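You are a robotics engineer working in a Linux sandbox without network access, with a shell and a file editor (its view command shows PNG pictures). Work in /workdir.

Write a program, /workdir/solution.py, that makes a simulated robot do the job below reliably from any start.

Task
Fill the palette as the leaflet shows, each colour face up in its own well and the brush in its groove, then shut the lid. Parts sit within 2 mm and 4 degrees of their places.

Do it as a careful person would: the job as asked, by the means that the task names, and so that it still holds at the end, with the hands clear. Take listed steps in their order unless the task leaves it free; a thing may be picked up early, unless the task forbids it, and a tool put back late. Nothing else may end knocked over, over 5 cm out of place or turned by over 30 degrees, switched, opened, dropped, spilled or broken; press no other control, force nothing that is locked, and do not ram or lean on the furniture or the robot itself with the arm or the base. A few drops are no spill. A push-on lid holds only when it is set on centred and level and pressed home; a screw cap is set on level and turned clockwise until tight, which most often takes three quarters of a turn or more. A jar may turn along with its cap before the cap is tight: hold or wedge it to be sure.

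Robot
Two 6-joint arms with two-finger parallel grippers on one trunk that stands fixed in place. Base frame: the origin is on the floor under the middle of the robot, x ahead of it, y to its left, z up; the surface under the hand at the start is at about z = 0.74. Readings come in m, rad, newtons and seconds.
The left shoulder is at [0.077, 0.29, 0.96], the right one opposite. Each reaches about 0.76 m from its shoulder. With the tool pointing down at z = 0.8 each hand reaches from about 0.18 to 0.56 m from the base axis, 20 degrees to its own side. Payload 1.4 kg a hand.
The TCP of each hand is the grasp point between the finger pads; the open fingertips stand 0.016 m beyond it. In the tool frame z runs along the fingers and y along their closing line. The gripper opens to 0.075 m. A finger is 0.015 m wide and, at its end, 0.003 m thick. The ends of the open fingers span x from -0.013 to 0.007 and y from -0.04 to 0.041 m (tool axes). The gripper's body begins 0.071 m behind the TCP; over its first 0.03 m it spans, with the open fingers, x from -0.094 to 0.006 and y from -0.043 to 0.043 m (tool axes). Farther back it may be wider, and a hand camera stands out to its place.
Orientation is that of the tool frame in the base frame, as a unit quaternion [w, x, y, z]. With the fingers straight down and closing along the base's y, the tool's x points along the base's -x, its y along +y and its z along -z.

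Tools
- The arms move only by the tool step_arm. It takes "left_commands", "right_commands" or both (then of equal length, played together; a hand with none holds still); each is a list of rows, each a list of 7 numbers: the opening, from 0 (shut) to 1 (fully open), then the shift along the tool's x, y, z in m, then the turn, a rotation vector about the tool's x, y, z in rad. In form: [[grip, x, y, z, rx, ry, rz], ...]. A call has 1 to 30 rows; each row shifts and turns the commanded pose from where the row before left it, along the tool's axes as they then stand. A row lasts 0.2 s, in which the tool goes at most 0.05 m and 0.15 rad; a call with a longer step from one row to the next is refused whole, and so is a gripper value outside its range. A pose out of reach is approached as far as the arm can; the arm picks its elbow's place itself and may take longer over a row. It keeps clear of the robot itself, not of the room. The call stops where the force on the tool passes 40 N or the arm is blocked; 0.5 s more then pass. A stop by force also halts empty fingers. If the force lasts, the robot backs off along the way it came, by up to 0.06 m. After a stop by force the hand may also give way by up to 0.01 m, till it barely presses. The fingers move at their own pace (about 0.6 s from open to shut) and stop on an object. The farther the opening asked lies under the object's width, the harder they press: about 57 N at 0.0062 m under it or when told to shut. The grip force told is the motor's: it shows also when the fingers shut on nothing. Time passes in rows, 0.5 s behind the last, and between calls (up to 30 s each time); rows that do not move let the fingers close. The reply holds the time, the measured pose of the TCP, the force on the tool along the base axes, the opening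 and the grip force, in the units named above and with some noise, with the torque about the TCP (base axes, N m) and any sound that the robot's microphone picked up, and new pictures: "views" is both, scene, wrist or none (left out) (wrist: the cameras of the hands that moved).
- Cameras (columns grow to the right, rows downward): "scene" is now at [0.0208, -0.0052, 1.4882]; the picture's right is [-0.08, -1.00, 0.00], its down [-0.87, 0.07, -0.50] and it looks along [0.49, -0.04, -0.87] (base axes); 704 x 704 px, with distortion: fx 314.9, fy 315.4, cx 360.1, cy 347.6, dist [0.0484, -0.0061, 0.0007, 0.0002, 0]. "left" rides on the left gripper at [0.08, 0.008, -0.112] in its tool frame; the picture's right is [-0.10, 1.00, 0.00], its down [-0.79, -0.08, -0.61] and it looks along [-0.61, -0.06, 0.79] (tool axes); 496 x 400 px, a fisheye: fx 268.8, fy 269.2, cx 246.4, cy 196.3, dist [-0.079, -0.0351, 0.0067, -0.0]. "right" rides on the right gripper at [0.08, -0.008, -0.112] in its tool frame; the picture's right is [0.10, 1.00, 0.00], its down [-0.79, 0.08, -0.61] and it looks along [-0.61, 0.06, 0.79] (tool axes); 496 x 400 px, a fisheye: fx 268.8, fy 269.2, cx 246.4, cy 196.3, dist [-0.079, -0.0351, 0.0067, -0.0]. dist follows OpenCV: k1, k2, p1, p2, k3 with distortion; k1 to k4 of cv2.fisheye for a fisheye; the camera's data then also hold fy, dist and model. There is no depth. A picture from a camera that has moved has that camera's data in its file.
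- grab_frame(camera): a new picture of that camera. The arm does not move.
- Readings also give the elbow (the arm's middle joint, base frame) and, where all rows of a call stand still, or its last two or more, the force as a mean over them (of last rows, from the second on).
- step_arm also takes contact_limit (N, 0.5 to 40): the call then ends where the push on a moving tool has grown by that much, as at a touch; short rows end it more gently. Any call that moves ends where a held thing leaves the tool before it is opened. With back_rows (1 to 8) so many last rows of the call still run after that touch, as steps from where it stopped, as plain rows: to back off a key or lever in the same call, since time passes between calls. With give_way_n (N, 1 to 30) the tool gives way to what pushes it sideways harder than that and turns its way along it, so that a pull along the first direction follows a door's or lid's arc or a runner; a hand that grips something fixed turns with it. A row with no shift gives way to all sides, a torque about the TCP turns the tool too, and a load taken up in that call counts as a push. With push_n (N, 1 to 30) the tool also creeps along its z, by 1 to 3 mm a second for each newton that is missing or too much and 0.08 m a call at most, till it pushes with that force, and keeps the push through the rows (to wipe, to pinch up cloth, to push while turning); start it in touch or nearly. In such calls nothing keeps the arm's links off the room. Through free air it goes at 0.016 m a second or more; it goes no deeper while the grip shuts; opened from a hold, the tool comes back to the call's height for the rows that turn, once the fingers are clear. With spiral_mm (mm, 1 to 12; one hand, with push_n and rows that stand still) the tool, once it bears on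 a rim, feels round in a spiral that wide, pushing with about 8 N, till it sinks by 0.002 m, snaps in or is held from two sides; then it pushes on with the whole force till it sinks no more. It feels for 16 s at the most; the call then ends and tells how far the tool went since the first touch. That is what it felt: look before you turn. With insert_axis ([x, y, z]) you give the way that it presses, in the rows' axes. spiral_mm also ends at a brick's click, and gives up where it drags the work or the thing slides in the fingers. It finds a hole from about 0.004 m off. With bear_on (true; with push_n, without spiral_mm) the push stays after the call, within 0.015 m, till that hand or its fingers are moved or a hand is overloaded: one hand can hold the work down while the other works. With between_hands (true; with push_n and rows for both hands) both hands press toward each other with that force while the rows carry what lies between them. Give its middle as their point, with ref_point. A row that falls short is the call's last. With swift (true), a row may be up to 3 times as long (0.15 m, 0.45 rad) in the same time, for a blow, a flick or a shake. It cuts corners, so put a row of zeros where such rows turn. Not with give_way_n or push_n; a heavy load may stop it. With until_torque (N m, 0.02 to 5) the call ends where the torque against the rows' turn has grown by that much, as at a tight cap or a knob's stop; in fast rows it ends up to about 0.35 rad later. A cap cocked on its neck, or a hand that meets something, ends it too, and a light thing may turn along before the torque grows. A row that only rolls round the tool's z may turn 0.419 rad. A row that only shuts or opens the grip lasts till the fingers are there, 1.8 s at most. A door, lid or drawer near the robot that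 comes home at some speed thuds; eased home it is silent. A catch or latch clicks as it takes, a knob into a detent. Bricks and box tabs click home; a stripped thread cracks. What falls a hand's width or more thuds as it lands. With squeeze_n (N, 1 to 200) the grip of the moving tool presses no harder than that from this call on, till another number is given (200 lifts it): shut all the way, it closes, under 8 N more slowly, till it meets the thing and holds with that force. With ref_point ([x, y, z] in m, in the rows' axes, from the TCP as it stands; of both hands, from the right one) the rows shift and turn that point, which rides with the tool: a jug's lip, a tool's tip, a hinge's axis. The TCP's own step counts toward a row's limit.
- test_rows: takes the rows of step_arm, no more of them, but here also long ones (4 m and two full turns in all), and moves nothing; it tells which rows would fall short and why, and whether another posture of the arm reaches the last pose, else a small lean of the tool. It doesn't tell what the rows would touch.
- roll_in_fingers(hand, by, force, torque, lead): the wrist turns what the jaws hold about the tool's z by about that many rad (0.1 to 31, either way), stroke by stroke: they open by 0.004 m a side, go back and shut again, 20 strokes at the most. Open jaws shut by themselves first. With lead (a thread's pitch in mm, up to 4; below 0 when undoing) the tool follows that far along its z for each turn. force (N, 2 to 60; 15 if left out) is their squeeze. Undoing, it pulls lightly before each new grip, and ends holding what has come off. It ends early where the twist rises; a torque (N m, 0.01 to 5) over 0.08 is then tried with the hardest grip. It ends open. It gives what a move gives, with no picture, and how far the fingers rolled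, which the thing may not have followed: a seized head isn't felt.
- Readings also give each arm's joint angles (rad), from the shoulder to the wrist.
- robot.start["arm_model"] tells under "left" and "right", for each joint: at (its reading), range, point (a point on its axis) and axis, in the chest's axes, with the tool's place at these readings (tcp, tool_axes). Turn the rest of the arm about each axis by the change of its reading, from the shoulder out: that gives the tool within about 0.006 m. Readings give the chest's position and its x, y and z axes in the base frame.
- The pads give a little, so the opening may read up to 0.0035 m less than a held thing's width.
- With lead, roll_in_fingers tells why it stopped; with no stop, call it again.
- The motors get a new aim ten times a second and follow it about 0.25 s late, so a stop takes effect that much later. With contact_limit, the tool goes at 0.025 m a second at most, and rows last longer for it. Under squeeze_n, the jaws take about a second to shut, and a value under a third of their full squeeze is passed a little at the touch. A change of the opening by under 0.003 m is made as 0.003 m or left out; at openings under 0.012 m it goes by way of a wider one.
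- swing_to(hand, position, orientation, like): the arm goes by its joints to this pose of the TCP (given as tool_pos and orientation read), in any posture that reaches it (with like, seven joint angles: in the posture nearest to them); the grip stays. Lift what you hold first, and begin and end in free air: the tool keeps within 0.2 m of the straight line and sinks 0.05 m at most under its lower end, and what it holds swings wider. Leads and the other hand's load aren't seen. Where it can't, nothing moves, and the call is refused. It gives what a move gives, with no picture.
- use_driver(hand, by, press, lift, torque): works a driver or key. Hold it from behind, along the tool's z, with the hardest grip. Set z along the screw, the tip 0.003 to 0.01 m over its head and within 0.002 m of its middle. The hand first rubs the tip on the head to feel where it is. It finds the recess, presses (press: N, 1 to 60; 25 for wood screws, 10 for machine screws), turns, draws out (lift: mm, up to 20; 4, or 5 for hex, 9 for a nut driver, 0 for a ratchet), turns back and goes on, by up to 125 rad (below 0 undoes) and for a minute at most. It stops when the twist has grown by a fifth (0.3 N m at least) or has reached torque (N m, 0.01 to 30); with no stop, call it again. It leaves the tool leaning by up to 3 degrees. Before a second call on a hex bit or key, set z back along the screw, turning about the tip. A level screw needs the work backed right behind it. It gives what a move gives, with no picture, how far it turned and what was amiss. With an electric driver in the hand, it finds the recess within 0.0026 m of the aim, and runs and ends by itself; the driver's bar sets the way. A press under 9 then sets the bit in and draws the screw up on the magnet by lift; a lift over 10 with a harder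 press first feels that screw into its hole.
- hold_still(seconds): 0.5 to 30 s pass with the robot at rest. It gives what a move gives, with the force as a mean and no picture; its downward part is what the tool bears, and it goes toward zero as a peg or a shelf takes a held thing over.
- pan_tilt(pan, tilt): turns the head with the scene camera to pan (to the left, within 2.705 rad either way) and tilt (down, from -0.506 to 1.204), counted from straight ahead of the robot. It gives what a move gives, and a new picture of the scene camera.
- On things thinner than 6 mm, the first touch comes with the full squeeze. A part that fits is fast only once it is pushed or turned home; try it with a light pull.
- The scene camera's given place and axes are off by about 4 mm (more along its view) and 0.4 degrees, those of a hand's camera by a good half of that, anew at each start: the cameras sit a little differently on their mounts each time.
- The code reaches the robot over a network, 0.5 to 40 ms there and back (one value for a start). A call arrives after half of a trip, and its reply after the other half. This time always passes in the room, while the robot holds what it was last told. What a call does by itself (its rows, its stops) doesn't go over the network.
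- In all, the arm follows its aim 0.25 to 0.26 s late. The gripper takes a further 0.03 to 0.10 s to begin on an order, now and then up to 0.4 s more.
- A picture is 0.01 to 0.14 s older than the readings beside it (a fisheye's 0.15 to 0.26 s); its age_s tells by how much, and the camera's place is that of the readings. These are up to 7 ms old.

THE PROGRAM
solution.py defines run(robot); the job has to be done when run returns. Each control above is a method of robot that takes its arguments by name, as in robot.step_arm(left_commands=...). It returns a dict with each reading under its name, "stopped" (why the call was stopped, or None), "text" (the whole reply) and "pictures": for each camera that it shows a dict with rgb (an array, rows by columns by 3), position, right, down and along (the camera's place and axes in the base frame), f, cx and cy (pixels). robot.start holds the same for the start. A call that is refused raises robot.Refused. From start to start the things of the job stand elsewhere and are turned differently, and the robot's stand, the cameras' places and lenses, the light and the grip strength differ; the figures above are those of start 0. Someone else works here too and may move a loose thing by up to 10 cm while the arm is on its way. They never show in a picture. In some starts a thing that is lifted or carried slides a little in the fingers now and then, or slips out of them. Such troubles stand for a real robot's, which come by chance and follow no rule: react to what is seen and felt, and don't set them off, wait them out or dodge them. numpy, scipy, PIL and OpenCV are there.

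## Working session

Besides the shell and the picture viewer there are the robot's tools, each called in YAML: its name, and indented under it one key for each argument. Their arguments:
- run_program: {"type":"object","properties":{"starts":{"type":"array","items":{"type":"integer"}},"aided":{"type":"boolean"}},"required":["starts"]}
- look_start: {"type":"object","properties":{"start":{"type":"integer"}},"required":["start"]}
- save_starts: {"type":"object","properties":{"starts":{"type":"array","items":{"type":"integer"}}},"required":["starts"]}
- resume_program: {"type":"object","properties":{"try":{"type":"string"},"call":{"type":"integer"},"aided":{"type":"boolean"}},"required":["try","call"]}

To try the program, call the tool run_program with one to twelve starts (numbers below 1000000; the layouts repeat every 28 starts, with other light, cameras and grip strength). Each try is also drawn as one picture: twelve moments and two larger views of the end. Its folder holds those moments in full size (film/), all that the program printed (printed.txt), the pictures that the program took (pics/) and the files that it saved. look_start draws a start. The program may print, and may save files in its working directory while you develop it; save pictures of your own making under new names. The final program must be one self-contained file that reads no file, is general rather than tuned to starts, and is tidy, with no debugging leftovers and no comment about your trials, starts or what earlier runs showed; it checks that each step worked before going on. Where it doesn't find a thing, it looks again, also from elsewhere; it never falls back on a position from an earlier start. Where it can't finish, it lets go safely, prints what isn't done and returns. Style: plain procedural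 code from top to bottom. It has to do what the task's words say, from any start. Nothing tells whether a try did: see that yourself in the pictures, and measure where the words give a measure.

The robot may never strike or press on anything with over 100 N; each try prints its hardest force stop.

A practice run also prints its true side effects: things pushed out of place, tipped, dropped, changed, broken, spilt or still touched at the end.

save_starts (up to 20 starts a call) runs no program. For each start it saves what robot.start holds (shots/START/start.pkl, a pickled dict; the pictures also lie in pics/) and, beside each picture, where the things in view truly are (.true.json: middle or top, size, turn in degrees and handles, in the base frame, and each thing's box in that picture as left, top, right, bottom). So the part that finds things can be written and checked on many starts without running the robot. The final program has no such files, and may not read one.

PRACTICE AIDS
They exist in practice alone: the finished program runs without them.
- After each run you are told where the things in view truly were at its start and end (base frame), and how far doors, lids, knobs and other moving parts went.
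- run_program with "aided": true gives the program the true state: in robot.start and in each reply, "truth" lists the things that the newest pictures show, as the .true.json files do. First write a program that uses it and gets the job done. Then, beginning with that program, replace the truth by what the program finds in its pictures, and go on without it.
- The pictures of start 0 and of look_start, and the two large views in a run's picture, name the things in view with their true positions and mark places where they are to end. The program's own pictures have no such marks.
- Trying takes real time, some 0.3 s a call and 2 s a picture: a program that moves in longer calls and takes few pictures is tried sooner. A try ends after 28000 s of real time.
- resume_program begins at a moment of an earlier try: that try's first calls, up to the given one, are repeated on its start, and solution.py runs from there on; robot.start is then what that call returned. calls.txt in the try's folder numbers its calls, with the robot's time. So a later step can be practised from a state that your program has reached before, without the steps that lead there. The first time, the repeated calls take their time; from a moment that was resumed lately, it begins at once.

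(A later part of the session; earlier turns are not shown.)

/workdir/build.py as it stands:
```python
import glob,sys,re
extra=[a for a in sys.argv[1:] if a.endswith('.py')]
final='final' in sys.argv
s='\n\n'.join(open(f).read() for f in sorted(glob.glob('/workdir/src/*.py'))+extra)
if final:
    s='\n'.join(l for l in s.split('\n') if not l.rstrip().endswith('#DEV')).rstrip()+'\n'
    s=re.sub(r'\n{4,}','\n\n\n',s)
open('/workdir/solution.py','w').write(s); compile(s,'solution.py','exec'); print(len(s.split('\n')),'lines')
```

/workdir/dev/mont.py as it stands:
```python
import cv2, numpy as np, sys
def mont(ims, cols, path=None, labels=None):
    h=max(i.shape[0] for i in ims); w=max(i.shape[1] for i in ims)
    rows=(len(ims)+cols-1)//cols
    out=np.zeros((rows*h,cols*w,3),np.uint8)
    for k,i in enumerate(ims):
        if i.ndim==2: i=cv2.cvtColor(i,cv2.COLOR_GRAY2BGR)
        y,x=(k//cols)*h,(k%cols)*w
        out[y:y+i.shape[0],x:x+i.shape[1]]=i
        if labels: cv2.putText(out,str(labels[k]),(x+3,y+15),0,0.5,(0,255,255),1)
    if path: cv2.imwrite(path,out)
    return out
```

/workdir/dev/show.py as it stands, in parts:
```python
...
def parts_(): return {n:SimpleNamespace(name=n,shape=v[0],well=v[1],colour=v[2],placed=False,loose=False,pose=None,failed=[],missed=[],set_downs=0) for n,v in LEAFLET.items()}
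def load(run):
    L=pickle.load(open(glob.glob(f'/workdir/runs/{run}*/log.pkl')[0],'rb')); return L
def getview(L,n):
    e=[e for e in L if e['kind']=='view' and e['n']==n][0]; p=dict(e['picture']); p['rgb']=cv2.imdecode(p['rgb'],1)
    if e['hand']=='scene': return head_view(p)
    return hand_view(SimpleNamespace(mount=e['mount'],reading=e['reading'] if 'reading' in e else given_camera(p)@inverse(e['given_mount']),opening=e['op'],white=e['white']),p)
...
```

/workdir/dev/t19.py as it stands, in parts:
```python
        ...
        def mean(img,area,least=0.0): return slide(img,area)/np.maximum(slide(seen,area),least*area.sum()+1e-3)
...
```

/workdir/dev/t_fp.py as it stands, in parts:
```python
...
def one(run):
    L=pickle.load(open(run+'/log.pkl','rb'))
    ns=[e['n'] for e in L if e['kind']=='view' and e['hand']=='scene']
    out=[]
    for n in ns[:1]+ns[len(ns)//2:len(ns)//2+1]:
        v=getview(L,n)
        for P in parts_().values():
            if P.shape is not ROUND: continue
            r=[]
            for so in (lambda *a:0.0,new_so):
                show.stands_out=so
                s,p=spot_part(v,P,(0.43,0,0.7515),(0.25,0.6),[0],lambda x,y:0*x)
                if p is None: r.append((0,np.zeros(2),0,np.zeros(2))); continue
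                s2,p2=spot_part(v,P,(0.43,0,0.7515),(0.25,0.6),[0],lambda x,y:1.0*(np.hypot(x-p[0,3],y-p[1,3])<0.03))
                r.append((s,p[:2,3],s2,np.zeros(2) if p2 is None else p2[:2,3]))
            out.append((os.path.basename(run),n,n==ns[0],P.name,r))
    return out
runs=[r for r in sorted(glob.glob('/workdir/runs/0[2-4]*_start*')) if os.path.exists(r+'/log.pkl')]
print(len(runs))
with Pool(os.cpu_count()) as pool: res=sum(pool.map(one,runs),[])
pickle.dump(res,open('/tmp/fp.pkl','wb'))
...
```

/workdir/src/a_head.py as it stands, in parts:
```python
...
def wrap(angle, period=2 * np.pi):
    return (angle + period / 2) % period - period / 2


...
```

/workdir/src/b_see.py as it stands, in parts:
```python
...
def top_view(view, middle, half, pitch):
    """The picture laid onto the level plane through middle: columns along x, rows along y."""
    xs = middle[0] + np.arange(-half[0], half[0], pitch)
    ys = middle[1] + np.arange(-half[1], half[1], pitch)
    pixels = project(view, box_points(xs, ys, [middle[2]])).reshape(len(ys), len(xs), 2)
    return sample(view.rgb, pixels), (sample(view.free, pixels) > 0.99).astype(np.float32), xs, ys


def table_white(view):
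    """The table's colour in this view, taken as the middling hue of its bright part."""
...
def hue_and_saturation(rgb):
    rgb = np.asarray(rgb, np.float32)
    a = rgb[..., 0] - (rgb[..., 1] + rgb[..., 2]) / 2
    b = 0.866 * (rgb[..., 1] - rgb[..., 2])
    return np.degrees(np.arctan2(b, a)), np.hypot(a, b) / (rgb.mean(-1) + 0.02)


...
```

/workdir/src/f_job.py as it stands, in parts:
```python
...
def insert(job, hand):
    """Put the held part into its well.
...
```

```bash
cd /workdir; pkill -f t_fp.py; python - <<'EOF'
s=open('dev/t_fp.py').read()
s=s.replace("with Pool(os.cpu_count()) as pool: res=sum(pool.map(one,runs),[])","res=[]\nfor r in runs[::-1][:int(sys.argv[1])]:\n    t=time.time(); res+=one(r); print(r,round(time.time()-t,1),file=sys.stderr,flush=True)")
s=s.replace("ns[:1]+ns[len(ns)//2:len(ns)//2+1]","ns[:1]")
open('dev/t_fp.py','w').write(s)
EOF
time timeout 300 python dev/t_fp.py 3
```

```text
138
purple 3 old best min 0.95 p5 0.95 second max 0.00 p95 0.00 margin min 0.95| new best min 0.97 p5 0.97 second max 0.00 p95 0.00 margin min 0.97
red 3 old best min 0.91 p5 0.91 second max 0.05 p95 0.05 margin min 0.88| new best min 0.92 p5 0.92 second max 0.05 p95 0.05 margin min 0.89
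orange 3 old best min 0.87 p5 0.88 second max 0.28 p95 0.28 margin min 0.62| new best min 0.88 p5 0.89 second max 0.28 p95 0.28 margin min 0.63
pink 3 old best min 0.92 p5 0.92 second max 0.50 p95 0.50 margin min 0.42| new best min 0.99 p5 0.99 second max 0.50 p95 0.50 margin min 0.48
brown 3 old best min 0.47 p5 0.51 second max 0.15 p95 0.15 margin min 0.32| new best min 0.47 p5 0.51 second max 0.15 p95 0.15 margin min 0.32
blue 3 old best min 0.53 p5 0.57 second max 0.00 p95 0.00 margin min 0.53| new best min 0.53 p5 0.57 second max 0.00 p95 0.00 margin min 0.53
teal 3 old best min 0.93 p5 0.93 second max 0.49 p95 0.48 margin min 0.44| new best min 0.95 p5 0.95 second max 0.52 p95 0.51 margin min 0.43
green 3 old best min 0.93 p5 0.93 second max 0.00 p95 0.00 margin min 0.93| new best min 0.95 p5 0.95 second max 0.00 p95 0.00 margin min 0.95/workdir/runs/044_start68 5.6
/workdir/runs/044_start45 5.5
/workdir/runs/044_start37 5.3

real	0m17.188s
user	0m24.420s
sys	0m1.086s
```

```bash
cd /workdir; time timeout 570 python dev/t_fp.py 90 2>/dev/null
```

```text
138
purple 90 old best min 0.45 p5 0.53 second max 0.01 p95 0.00 margin min 0.45| new best min 0.45 p5 0.53 second max 0.01 p95 0.00 margin min 0.45
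red 90 old best min 0.82 p5 0.88 second max 0.14 p95 0.12 margin min 0.79| new best min 0.82 p5 0.89 second max 0.14 p95 0.12 margin min 0.80
orange 90 old best min 0.77 p5 0.86 second max 0.49 p95 0.43 margin min 0.36| new best min 0.77 p5 0.86 second max 0.49 p95 0.43 margin min 0.36
pink 90 old best min 0.71 p5 0.81 second max 0.55 p95 0.54 margin min 0.18| new best min 0.71 p5 0.82 second max 0.56 p95 0.55 margin min 0.15
brown 90 old best min 0.22 p5 0.33 second max 0.27 p95 0.17 margin min 0.13| new best min 0.24 p5 0.33 second max 0.27 p95 0.17 margin min 0.15
blue 90 old best min 0.49 p5 0.53 second max 0.07 p95 0.01 margin min 0.45| new best min 0.49 p5 0.53 second max 0.07 p95 0.01 margin min 0.46
teal 90 old best min 0.81 p5 0.91 second max 0.53 p95 0.49 margin min 0.40| new best min 0.81 p5 0.91 second max 0.55 p95 0.52 margin min 0.40
green 90 old best min 0.88 p5 0.92 second max 0.01 p95 0.00 margin min 0.88| new best min 0.88 p5 0.92 second max 0.01 p95 0.00 margin min 0.88
('027_start178', 1, True, 'pink') old 0.71 [0.472 0.358] 0.52 new 0.71 [0.472 0.358] 0.56 [0.602 0.462]
real	7m15.342s
user	10m47.531s
sys	0m13.210s
```

```bash
cd /workdir; cat > dev/t_fp2.py <<'EOF'
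import sys; sys.path.insert(0,'/workdir/dev')
from show import *
res=pickle.load(open('/tmp/fp.pkl','rb'))
ims=[];labs=[]
for r in res:
    (s,p,s2,p2),(t,q,t2,q2)=r[4]
    if t<0.56:
        L=pickle.load(open('/workdir/runs/'+r[0]+'/log.pkl','rb')); v=getview(L,r[1]); P=parts_()[r[3]]
        top,seen,xs,ys=top_view(v,(*q,0.7515),(0.04,0.04),0.001)
        c=np.median(top[32:48,32:48].reshape(-1,3),0); h,sa=hue_and_saturation(c); oh,os_=hue_and_saturation(P.colour)
        print(r[0],int(r[0].split('start')[1])%28,r[3],'%.2f'%t,q.round(3),'second %.2f'%t2,'dh %.0f sat %.2f level %.2f'%(wrap(h-oh,360),sa/os_,c.mean()/np.mean(P.colour)), 'white',table_white(SimpleNamespace(**{**vars(v),'rgb':v.picture['rgb'].astype(np.float32)})).round())
        ims.append(cv2.resize(np.clip(top[...,::-1]*170,0,255).astype(np.uint8),None,fx=2,fy=2)); labs.append(r[0][4:]+r[3][:2])
mont(ims[:48],12,'/workdir/view/a.png',labs[:48])
EOF
time python dev/t_fp2.py
```

```text
044_start68 12 brown 0.47 [0.5   0.142] second 0.15 dh -4 sat 0.88 level 0.91 white [189. 185. 178.]
044_start45 17 blue 0.53 [ 0.532 -0.27 ] second 0.00 dh 1 sat 0.85 level 1.06 white [219. 229. 225.]
044_start170 2 purple 0.46 [0.482 0.136] second 0.00 dh -2 sat 0.62 level 0.96 white [222. 219. 202.]
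044_start170 2 brown 0.29 [0.554 0.154] second 0.12 dh 2 sat 0.61 level 1.09 white [222. 219. 202.]
044_start142 2 purple 0.53 [0.48  0.136] second 0.00 dh -2 sat 0.69 level 0.89 white [212. 210. 201.]
044_start142 2 brown 0.33 [0.552 0.152] second 0.13 dh 13 sat 0.61 level 1.32 white [212. 210. 201.]
044_start129 17 blue 0.53 [ 0.538 -0.284] second 0.07 dh -1 sat 0.90 level 1.05 white [175. 188. 201.]
044_start127 15 blue 0.51 [ 0.502 -0.316] second 0.00 dh 5 sat 0.72 level 1.16 white [213. 205. 178.]
043_start40 12 brown 0.48 [0.492 0.146] second 0.11 dh -3 sat 0.92 level 0.93 white [216. 222. 213.]
043_start30 2 purple 0.50 [0.478 0.13 ] second 0.00 dh -1 sat 0.71 level 0.83 white [189. 188. 172.]
043_start30 2 brown 0.39 [0.548 0.146] second 0.14 dh 7 sat 0.80 level 0.99 white [189. 188. 172.]
043_start180 12 brown 0.46 [0.496 0.144] second 0.12 dh -5 sat 0.81 level 0.96 white [233. 228. 218.]
043_start170 2 purple 0.45 [0.484 0.136] second 0.00 dh -2 sat 0.63 level 0.97 white [222. 219. 202.]
043_start170 2 brown 0.30 [0.554 0.152] second 0.10 dh 12 sat 0.52 level 1.35 white [222. 219. 202.]
043_start152 12 brown 0.53 [0.5   0.144] second 0.15 dh -2 sat 0.92 level 0.95 white [223. 207. 197.]
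043_start142 2 purple 0.53 [0.48  0.136] second 0.00 dh -1 sat 0.69 level 0.89 white [212. 210. 201.]
043_start142 2 brown 0.33 [0.55  0.152] second 0.12 dh 7 sat 0.53 level 1.39 white [212. 210. 201.]
042_start45 17 blue 0.53 [ 0.532 -0.27 ] second 0.00 dh 1 sat 0.86 level 1.07 white [219. 229. 225.]
042_start43 15 blue 0.54 [ 0.498 -0.31 ] second 0.00 dh 3 sat 0.80 level 1.07 white [176. 169. 148.]
042_start40 12 brown 0.50 [0.492 0.148] second 0.11 dh -2 sat 0.93 level 0.91 white [216. 222. 213.]
041_start30 2 purple 0.53 [0.478 0.128] second 0.00 dh -0 sat 0.72 level 0.84 white [189. 188. 172.]
041_start30 2 brown 0.39 [0.548 0.146] second 0.14 dh 7 sat 0.83 level 1.04 white [189. 188. 172.]
040_start2 2 brown 0.33 [0.552 0.154] second 0.13 dh 15 sat 0.62 level 1.34 white [190. 188. 177.]
035_start226 2 purple 0.46 [0.482 0.134] second 0.00 dh -2 sat 0.63 level 0.96 white [252. 255. 243.]
035_start226 2 brown 0.24 [0.554 0.152] second 0.09 dh 9 sat 0.41 level 1.32 white [252. 255. 243.]
033_start213 17 blue 0.53 [ 0.53  -0.258] second 0.00 dh 2 sat 0.76 level 1.09 white [214. 218. 220.]
028_start180 12 brown 0.43 [0.496 0.144] second 0.11 dh -5 sat 0.77 level 0.98 white [234. 228. 218.]
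027_start185 17 blue 0.49 [ 0.526 -0.266] second 0.00 dh 2 sat 0.74 level 1.11 white [215. 224. 222.]
027_start180 12 brown 0.43 [0.496 0.144] second 0.11 dh -5 sat 0.77 level 0.98 white [234. 228. 218.]
real	0m8.036s
user	0m4.959s
sys	0m2.126s
```

View /workdir/view/a.png

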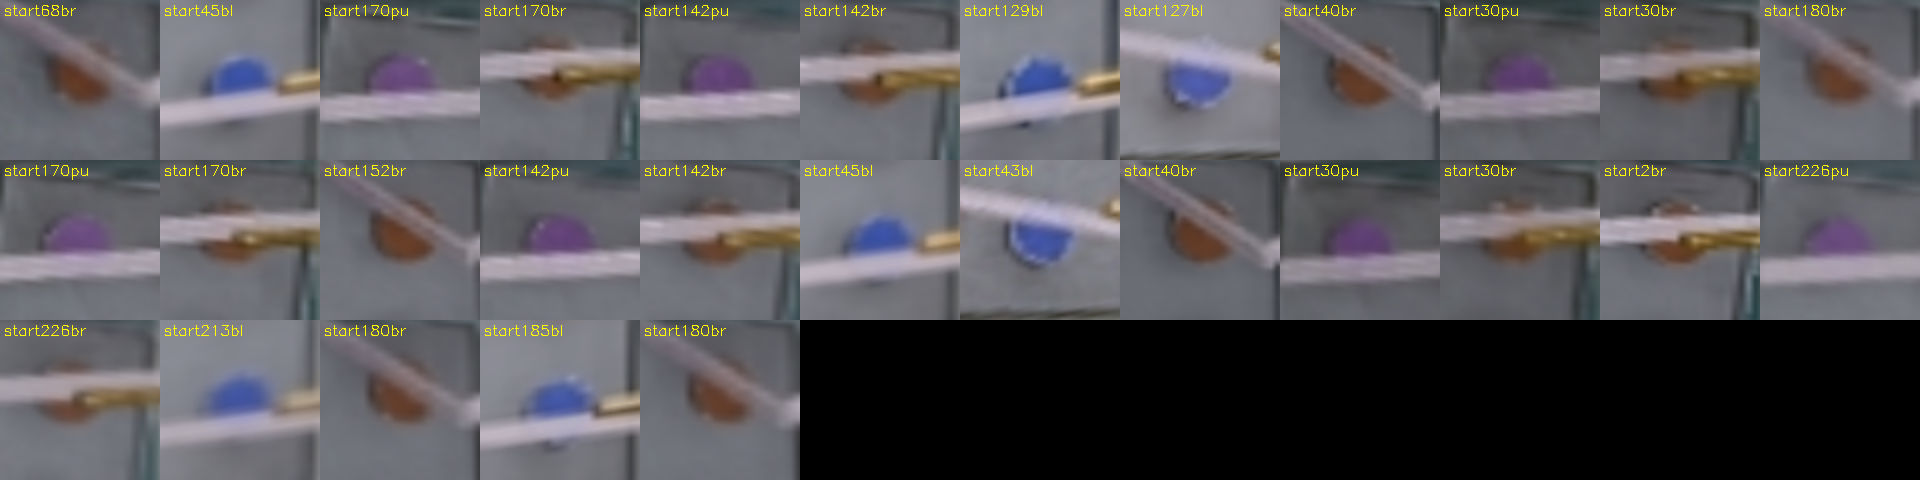

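```bash
cd /workdir; grep -E "brown" runs/044_start170/dev.txt | head -20; echo; grep -E "brown|search" runs/035_start226/dev.txt | head -30; echo; grep -cE "BAD GRIP|SETTLE STOP|STOPPED HIGH|SLIPPED" runs/04[34]*/dev.txt
```

```text
#8 head brown 0.30 [0.554 0.154]
#15 head brown 0.85 [0.55  0.148]
#15 hardest 10.5 ['purple', 'brown']
#95 head brown 0.85 [0.552 0.148]
#95 head brown 0.95 [0.552 0.148]
#95 hardest 11.2 ['brown']
#95 == brown left turn 0.0 lean 35 stop [8.9 6.  0.4]
#96 spot brown 0.95
#103 head brown 0.97 [ 0.394 -0.139]
#103 == brown right turn 0.0 lean 15  [0.7 0.  0.4]
#104 spot brown 0.93
#118 seated? brown 1.00 [2.35 0.46 -2.42 | 0.5 -0.6 0.0] pinned [0.51 0.08] TRUTH [ 0. -1. -1.] tilt 0

#84 head brown 0.82 [0.55  0.146]
#84 == brown left turn 0.0 lean 40 stop [16.  10.8  0.1]
#85 spot brown 0.89
#92 head brown 0.90 [ 0.362 -0.109]
#92 == brown left turn 0.0 lean 5  [0.2 0.  0.1]
#93 spot brown 0.94
#106 seated? brown 1.00 [-3.34 -2.03 -7.95 | 0.2 -1.5 0.0] pinned [-0.66 -0.07] 

runs/043_start142/dev.txt:2
runs/043_start152/dev.txt:0
runs/043_start170/dev.txt:1
runs/043_start180/dev.txt:1
runs/043_start30/dev.txt:4
runs/043_start40/dev.txt:0
runs/043_start41/dev.txt:5
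runs/044_start127/dev.txt:0
runs/044_start129/dev.txt:1
runs/044_start142/dev.txt:0
runs/044_start170/dev.txt:0
runs/044_start37/dev.txt:2
runs/044_start45/dev.txt:1
runs/044_start68/dev.txt:1
```

```bash
cd /workdir; python build.py; cp -r src old/src_045; grep -E "BAD GRIP|SETTLE STOP|STOPPED HIGH|SLIPPED" runs/044*/dev.txt; cat dev/sum.sh
```

```text
1992 lines
runs/044_start129/dev.txt:#117 SETTLE STOP None [-0.02  -0.008  0.001]
runs/044_start37/dev.txt:#109 SLIPPED OUT blue [ 0.507 -0.311  0.791]
runs/044_start37/dev.txt:#135 STOPPED HIGH 3.3 [-1.9 -2.7  6.2] [ 0.6 -0.3 -8.4]
runs/044_start45/dev.txt:#140 STOPPED HIGH 4.7 [-1.1 -1.1  6.2] [ 0.5 -0.3 -9. ]
runs/044_start68/dev.txt:#99 STOPPED HIGH 3.2 [-0.3  1.8  5.3] [-1.2 -0.9 -9.1]
#!/bin/bash
# usage: sum.sh RUNNO : one-screen summary of the irregular events
for d in runs/$1_start*; do
  echo "--- $d goes $(grep -c ' == ' $d/dev.txt) stops $(grep -c 'stop \[' $d/dev.txt) pushes $(grep -c ' push ' $d/dev.txt) $(cat $d/printed.txt | head -3 | cut -c1-150)"
  grep -E "infeas|NO |BAD|SLIP|STOP|no plan|  ! |PULL|NOT" $d/dev.txt | grep -v "heard: click" | cut -c1-140
  grep "seated?" $d/dev.txt | grep -vE "TRUTH \[[^]]* -1\.\] tilt 0|brush.*TRUTH \[[^]]* -?0\.\]" | cut -c1-170
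done
```

run_program:
  starts: [129,45,73,101]
  aided: true

```text
start 129: the program ran to its end; ended at 1290 s after 1062 calls; force stops 0; side effects: none; picture: runs/045_start129/film.png
truly, at the start (base frame, m): palette case middle [0.5, -0.115, 0.745], turned 173.0 degrees; round colour pan middle [0.456, 0.238, 0.748], turned -85.0 degrees; round colour pan middle [0.533, -0.331, 0.748], turned -89.0 degrees; round colour pan middle [0.53, 0.176, 0.748], turned -85.0 degrees; round colour pan middle [0.468, 0.103, 0.748], turned -85.0 degrees; round colour pan middle [0.462, 0.17, 0.748], turned -85.0 degrees; round colour pan middle [0.524, 0.244, 0.748], turned -85.0 degrees; round colour pan middle [0.532, -0.264, 0.748], turned -89.0 degrees; round colour pan middle [0.535, 0.108, 0.748], turned -85.0 degrees; oblong powder pan middle [0.467, -0.435, 0.748], turned -89.0 degrees; oblong powder pan middle [0.535, -0.419, 0.748], turned -89.0 degrees; double-ended brush middle [0.463, -0.307, 0.756], turned -89.0 degrees; palette lid middle [0.489, -0.205, 0.81], turned to 108.7 degrees (shut 0.0, open 108.0); pan and brush tray middle [0.5, -0.349, 0.748], turned -89.0 degrees; face cloth middle [0.546, 0.416, 0.758], its own corners [[0.644, 0.504, 0.756], [0.455, 0.505, 0.747], [0.446, 0.353, 0.747], [0.644, 0.326, 0.751]], 39% lying open; face cloth tray middle [0.545, 0.415, 0.76], turned -90.0 degrees
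truly, at the end (base frame, m): palette case middle [0.5, -0.115, 0.745], turned 173.0 degrees; round colour pan middle [0.586, -0.162, 0.75], turned 147.0 degrees; round colour pan middle [0.546, -0.157, 0.75], turned -79.0 degrees; round colour pan middle [0.506, -0.151, 0.75], turned 160.0 degrees; round colour pan middle [0.467, -0.146, 0.75], turned -39.0 degrees; round colour pan middle [0.591, -0.121, 0.75], turned -108.0 degrees; round colour pan middle [0.552, -0.117, 0.75], turned 104.0 degrees; round colour pan middle [0.512, -0.112, 0.75], turned -172.0 degrees; round colour pan middle [0.472, -0.106, 0.75], turned 73.0 degrees; oblong powder pan middle [0.414, -0.139, 0.75], turned -8.0 degrees; oblong powder pan middle [0.418, -0.1, 0.75], turned 173.0 degrees; double-ended brush middle [0.507, -0.074, 0.751], turned 173.0 degrees; pan and brush tray middle [0.5, -0.349, 0.748], turned -89.0 degrees; face cloth middle [0.546, 0.416, 0.758], its own corners [[0.644, 0.504, 0.756], [0.455, 0.505, 0.747], [0.446, 0.353, 0.747], [0.644, 0.326, 0.751]], 39% lying open; face cloth tray middle [0.545, 0.415, 0.76], turned -90.0 degrees; pressed pan tray middle [0.496, 0.173, 0.745], turned -85.0 degrees
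truly, parts that move: palette lid turns from 0 (shut) to 108 (open) degrees: 108.7 at the start, -0 to 110 on the way, -0 at the end

start 45: the program ran to its end; ended at 1326 s after 1114 calls; force stops 0; side effects: none; picture: runs/045_start45/film.png
truly, at the start (base frame, m): palette case middle [0.5, -0.115, 0.745], turned 173.0 degrees; round colour pan middle [0.456, 0.238, 0.748], turned -85.0 degrees; round colour pan middle [0.533, -0.331, 0.748], turned -89.0 degrees; round colour pan middle [0.53, 0.176, 0.748], turned -85.0 degrees; round colour pan middle [0.468, 0.103, 0.748], turned -85.0 degrees; round colour pan middle [0.462, 0.17, 0.748], turned -85.0 degrees; round colour pan middle [0.524, 0.244, 0.748], turned -85.0 degrees; round colour pan middle [0.532, -0.264, 0.748], turned -89.0 degrees; round colour pan middle [0.535, 0.108, 0.748], turned -85.0 degrees; oblong powder pan middle [0.467, -0.435, 0.748], turned -89.0 degrees; oblong powder pan middle [0.535, -0.419, 0.748], turned -89.0 degrees; double-ended brush middle [0.463, -0.307, 0.756], turned -89.0 degrees; palette lid middle [0.489, -0.205, 0.81], turned to 108.7 degrees (shut 0.0, open 108.0); pan and brush tray middle [0.5, -0.349, 0.748], turned -89.0 degrees; face cloth middle [0.546, 0.416, 0.758], its own corners [[0.644, 0.504, 0.756], [0.455, 0.505, 0.747], [0.446, 0.353, 0.747], [0.644, 0.326, 0.751]], 39% lying open; face cloth tray middle [0.545, 0.415, 0.76], turned -90.0 degrees
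truly, at the end (base frame, m): palette case middle [0.5, -0.115, 0.745], turned 173.0 degrees; round colour pan middle [0.586, -0.162, 0.75], turned -76.0 degrees; round colour pan middle [0.547, -0.155, 0.75], turned -84.0 degrees; round colour pan middle [0.507, -0.151, 0.75], turned 117.0 degrees; round colour pan middle [0.466, -0.146, 0.75], turned -26.0 degrees; round colour pan middle [0.591, -0.121, 0.75], turned -74.0 degrees; round colour pan middle [0.551, -0.117, 0.75], turned 81.0 degrees; round colour pan middle [0.512, -0.112, 0.75], turned -130.0 degrees; round colour pan middle [0.472, -0.106, 0.75], turned 65.0 degrees; oblong powder pan middle [0.414, -0.139, 0.75], turned -7.0 degrees; oblong powder pan middle [0.419, -0.1, 0.75], turned -7.0 degrees; double-ended brush middle [0.507, -0.073, 0.751], turned 173.0 degrees; pan and brush tray middle [0.5, -0.349, 0.748], turned -89.0 degrees; face cloth middle [0.546, 0.416, 0.758], its own corners [[0.644, 0.504, 0.756], [0.455, 0.505, 0.747], [0.446, 0.353, 0.747], [0.644, 0.326, 0.751]], 39% lying open; face cloth tray middle [0.545, 0.415, 0.76], turned -90.0 degrees; pressed pan tray middle [0.496, 0.173, 0.745], turned -85.0 degrees
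truly, parts that move: palette lid turns from 0 (shut) to 108 (open) degrees: 108.7 at the start, -0 to 109.7 on the way, -0 at the end

start 73: the program ran to its end; ended at 1435 s after 1067 calls; force stops 0; side effects: none; picture: runs/045_start73/film.png
truly, at the start (base frame, m): palette case middle [0.5, -0.115, 0.745], turned 173.0 degrees; round colour pan middle [0.456, 0.238, 0.748], turned -85.0 degrees; round colour pan middle [0.533, -0.331, 0.748], turned -89.0 degrees; round colour pan middle [0.53, 0.176, 0.748], turned -85.0 degrees; round colour pan middle [0.468, 0.103, 0.748], turned -85.0 degrees; round colour pan middle [0.462, 0.17, 0.748], turned -85.0 degrees; round colour pan middle [0.524, 0.244, 0.748], turned -85.0 degrees; round colour pan middle [0.532, -0.264, 0.748], turned -89.0 degrees; round colour pan middle [0.535, 0.108, 0.748], turned -85.0 degrees; oblong powder pan middle [0.467, -0.435, 0.748], turned -89.0 degrees; oblong powder pan middle [0.535, -0.419, 0.748], turned -89.0 degrees; double-ended brush middle [0.463, -0.307, 0.756], turned -89.0 degrees; palette lid middle [0.489, -0.205, 0.81], turned to 108.7 degrees (shut 0.0, open 108.0); face cloth middle [0.546, 0.416, 0.758], its own corners [[0.644, 0.504, 0.756], [0.455, 0.505, 0.747], [0.446, 0.353, 0.747], [0.644, 0.326, 0.751]], 39% lying open; face cloth tray middle [0.545, 0.415, 0.76], turned -90.0 degrees; pan and brush tray middle [0.5, -0.349, 0.748], turned -89.0 degrees
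truly, at the end (base frame, m): palette case middle [0.478, -0.084, 0.745], turned 172.0 degrees; round colour pan middle [0.562, -0.132, 0.75], turned 61.0 degrees; round colour pan middle [0.522, -0.126, 0.75], turned -96.0 degrees; round colour pan middle [0.483, -0.121, 0.75], turned 143.0 degrees; round colour pan middle [0.443, -0.114, 0.75], turned 162.0 degrees; round colour pan middle [0.569, -0.092, 0.75], turned -28.0 degrees; round colour pan middle [0.529, -0.086, 0.75], turned -119.0 degrees; round colour pan middle [0.489, -0.081, 0.75], turned -73.0 degrees; round colour pan middle [0.449, -0.075, 0.75], turned -79.0 degrees; oblong powder pan middle [0.391, -0.107, 0.75], turned -8.0 degrees; oblong powder pan middle [0.395, -0.068, 0.75], turned -8.0 degrees; double-ended brush middle [0.485, -0.043, 0.751], turned 172.0 degrees; pan and brush tray middle [0.499, -0.349, 0.748], turned -89.0 degrees; face cloth middle [0.546, 0.416, 0.758], its own corners [[0.644, 0.504, 0.756], [0.455, 0.505, 0.747], [0.446, 0.353, 0.747], [0.644, 0.326, 0.751]], 39% lying open; face cloth tray middle [0.545, 0.415, 0.76], turned -90.0 degrees; pressed pan tray middle [0.496, 0.173, 0.745], turned -85.0 degrees
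truly, parts that move: palette lid turns from 0 (shut) to 108 (open) degrees: 108.7 at the start, -0 to 110 on the way, -0 at the end

start 101: the program ran to its end; ended at 1261 s after 1063 calls; force stops 0; side effects: none; picture: runs/045_start101/film.png
truly, at the start (base frame, m): palette case middle [0.5, -0.115, 0.745], turned 173.0 degrees; round colour pan middle [0.456, 0.238, 0.748], turned -85.0 degrees; round colour pan middle [0.533, -0.331, 0.748], turned -89.0 degrees; round colour pan middle [0.53, 0.176, 0.748], turned -85.0 degrees; round colour pan middle [0.468, 0.103, 0.748], turned -85.0 degrees; round colour pan middle [0.462, 0.17, 0.748], turned -85.0 degrees; round colour pan middle [0.524, 0.244, 0.748], turned -85.0 degrees; round colour pan middle [0.532, -0.264, 0.748], turned -89.0 degrees; round colour pan middle [0.535, 0.108, 0.748], turned -85.0 degrees; oblong powder pan middle [0.467, -0.435, 0.748], turned -89.0 degrees; oblong powder pan middle [0.535, -0.419, 0.748], turned -89.0 degrees; double-ended brush middle [0.463, -0.307, 0.756], turned -89.0 degrees; palette lid middle [0.489, -0.205, 0.81], turned to 108.7 degrees (shut 0.0, open 108.0); face cloth middle [0.546, 0.416, 0.758], its own corners [[0.644, 0.504, 0.756], [0.455, 0.505, 0.747], [0.446, 0.353, 0.747], [0.644, 0.326, 0.751]], 39% lying open; face cloth tray middle [0.545, 0.415, 0.76], turned -90.0 degrees; pan and brush tray middle [0.5, -0.349, 0.748], turned -89.0 degrees
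truly, at the end (base frame, m): palette case middle [0.501, -0.115, 0.745], turned 173.0 degrees; round colour pan middle [0.587, -0.161, 0.75], turned -92.0 degrees; round colour pan middle [0.547, -0.155, 0.75], turned -84.0 degrees; round colour pan middle [0.507, -0.151, 0.75], turned -11.0 degrees; round colour pan middle [0.467, -0.145, 0.75], turned -41.0 degrees; round colour pan middle [0.591, -0.121, 0.75], turned -76.0 degrees; round colour pan middle [0.551, -0.116, 0.75], turned 124.0 degrees; round colour pan middle [0.512, -0.111, 0.75], turned -122.0 degrees; round colour pan middle [0.472, -0.106, 0.75], turned -6.0 degrees; oblong powder pan middle [0.414, -0.139, 0.75], turned -7.0 degrees; oblong powder pan middle [0.419, -0.099, 0.75], turned -7.0 degrees; double-ended brush middle [0.507, -0.074, 0.751], turned 173.0 degrees; pan and brush tray middle [0.5, -0.349, 0.748], turned -89.0 degrees; face cloth middle [0.546, 0.416, 0.758], its own corners [[0.644, 0.504, 0.756], [0.455, 0.505, 0.747], [0.446, 0.353, 0.747], [0.644, 0.326, 0.751]], 39% lying open; face cloth tray middle [0.545, 0.415, 0.76], turned -90.0 degrees; pressed pan tray middle [0.496, 0.173, 0.745], turned -85.0 degrees
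truly, parts that move: palette lid turns from 0 (shut) to 108 (open) degrees: 108.7 at the start, 0 to 109.5 on the way, -0 at the end
```

```bash
cd /workdir; bash dev/sum.sh 045; grep -h "teal" runs/045_start129/dev.txt | head -12; python build.py final; grep -nE "DEV|say\(|dev_|SETTLE|truth|pickle|open\(" solution.py; python -m pyflakes solution.py 2>&1 | head; awk 'length>120' solution.py | wc -l
```

```text
--- runs/045_start101 goes 18 stops 7 pushes 4 
#117 STOPPED HIGH 9.8 [-4.8 -2.8  8.5] [ -0.   -4.6 -20.9]
#198 seated? yellow 1.00 [2.65 0.67 1.17 | 0.1 -6.4 0.2] pinned [1.97 0.64] TRUTH [ 4. -1.  1.] tilt 7
--- runs/045_start129 goes 18 stops 7 pushes 3 
#94 STOPPED HIGH 4.5 [ 1.4 -0.9  3.8] [ -1.7  -0.  -10.7]
#117 STOPPED HIGH 12.0 [-2.8 -4.6 10.6] [ -4.7  -2.3 -24.9]
--- runs/045_start45 goes 19 stops 8 pushes 3 
#118 SETTLE STOP None [-0.019 -0.011 -0.001]
#188 STOPPED HIGH 3.1 [ 5.7 -1.6  2.7] [-1.3  0.3 -9.3]
--- runs/045_start73 goes 24 stops 13 pushes 3 
#102 PULL right 1.3252061273068423 [47.89 -53.50 13.82 | -179.3 0.0 15.7]
#8 head teal 0.98 [0.532 0.234]
#138 head teal 0.98 [0.532 0.234]
#138 == teal left turn 0.0 lean 0 stop [14.7  0.   0.6]
#139 spot teal 0.98
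#145 head teal 1.09 [ 0.312 -0.028]
#145 == teal right turn 0.0 lean 20  [1.3 0.  0.6]
#146 spot teal 0.99
#160 seated? teal 1.00 [-2.22 0.08 -1.73 | -0.5 -0.6 -0.0] pinned [-0.69  0.4 ] TRUTH [-1. -0. -1.] tilt 0
1871 lines
python3.13: No module named pyflakes
3
```

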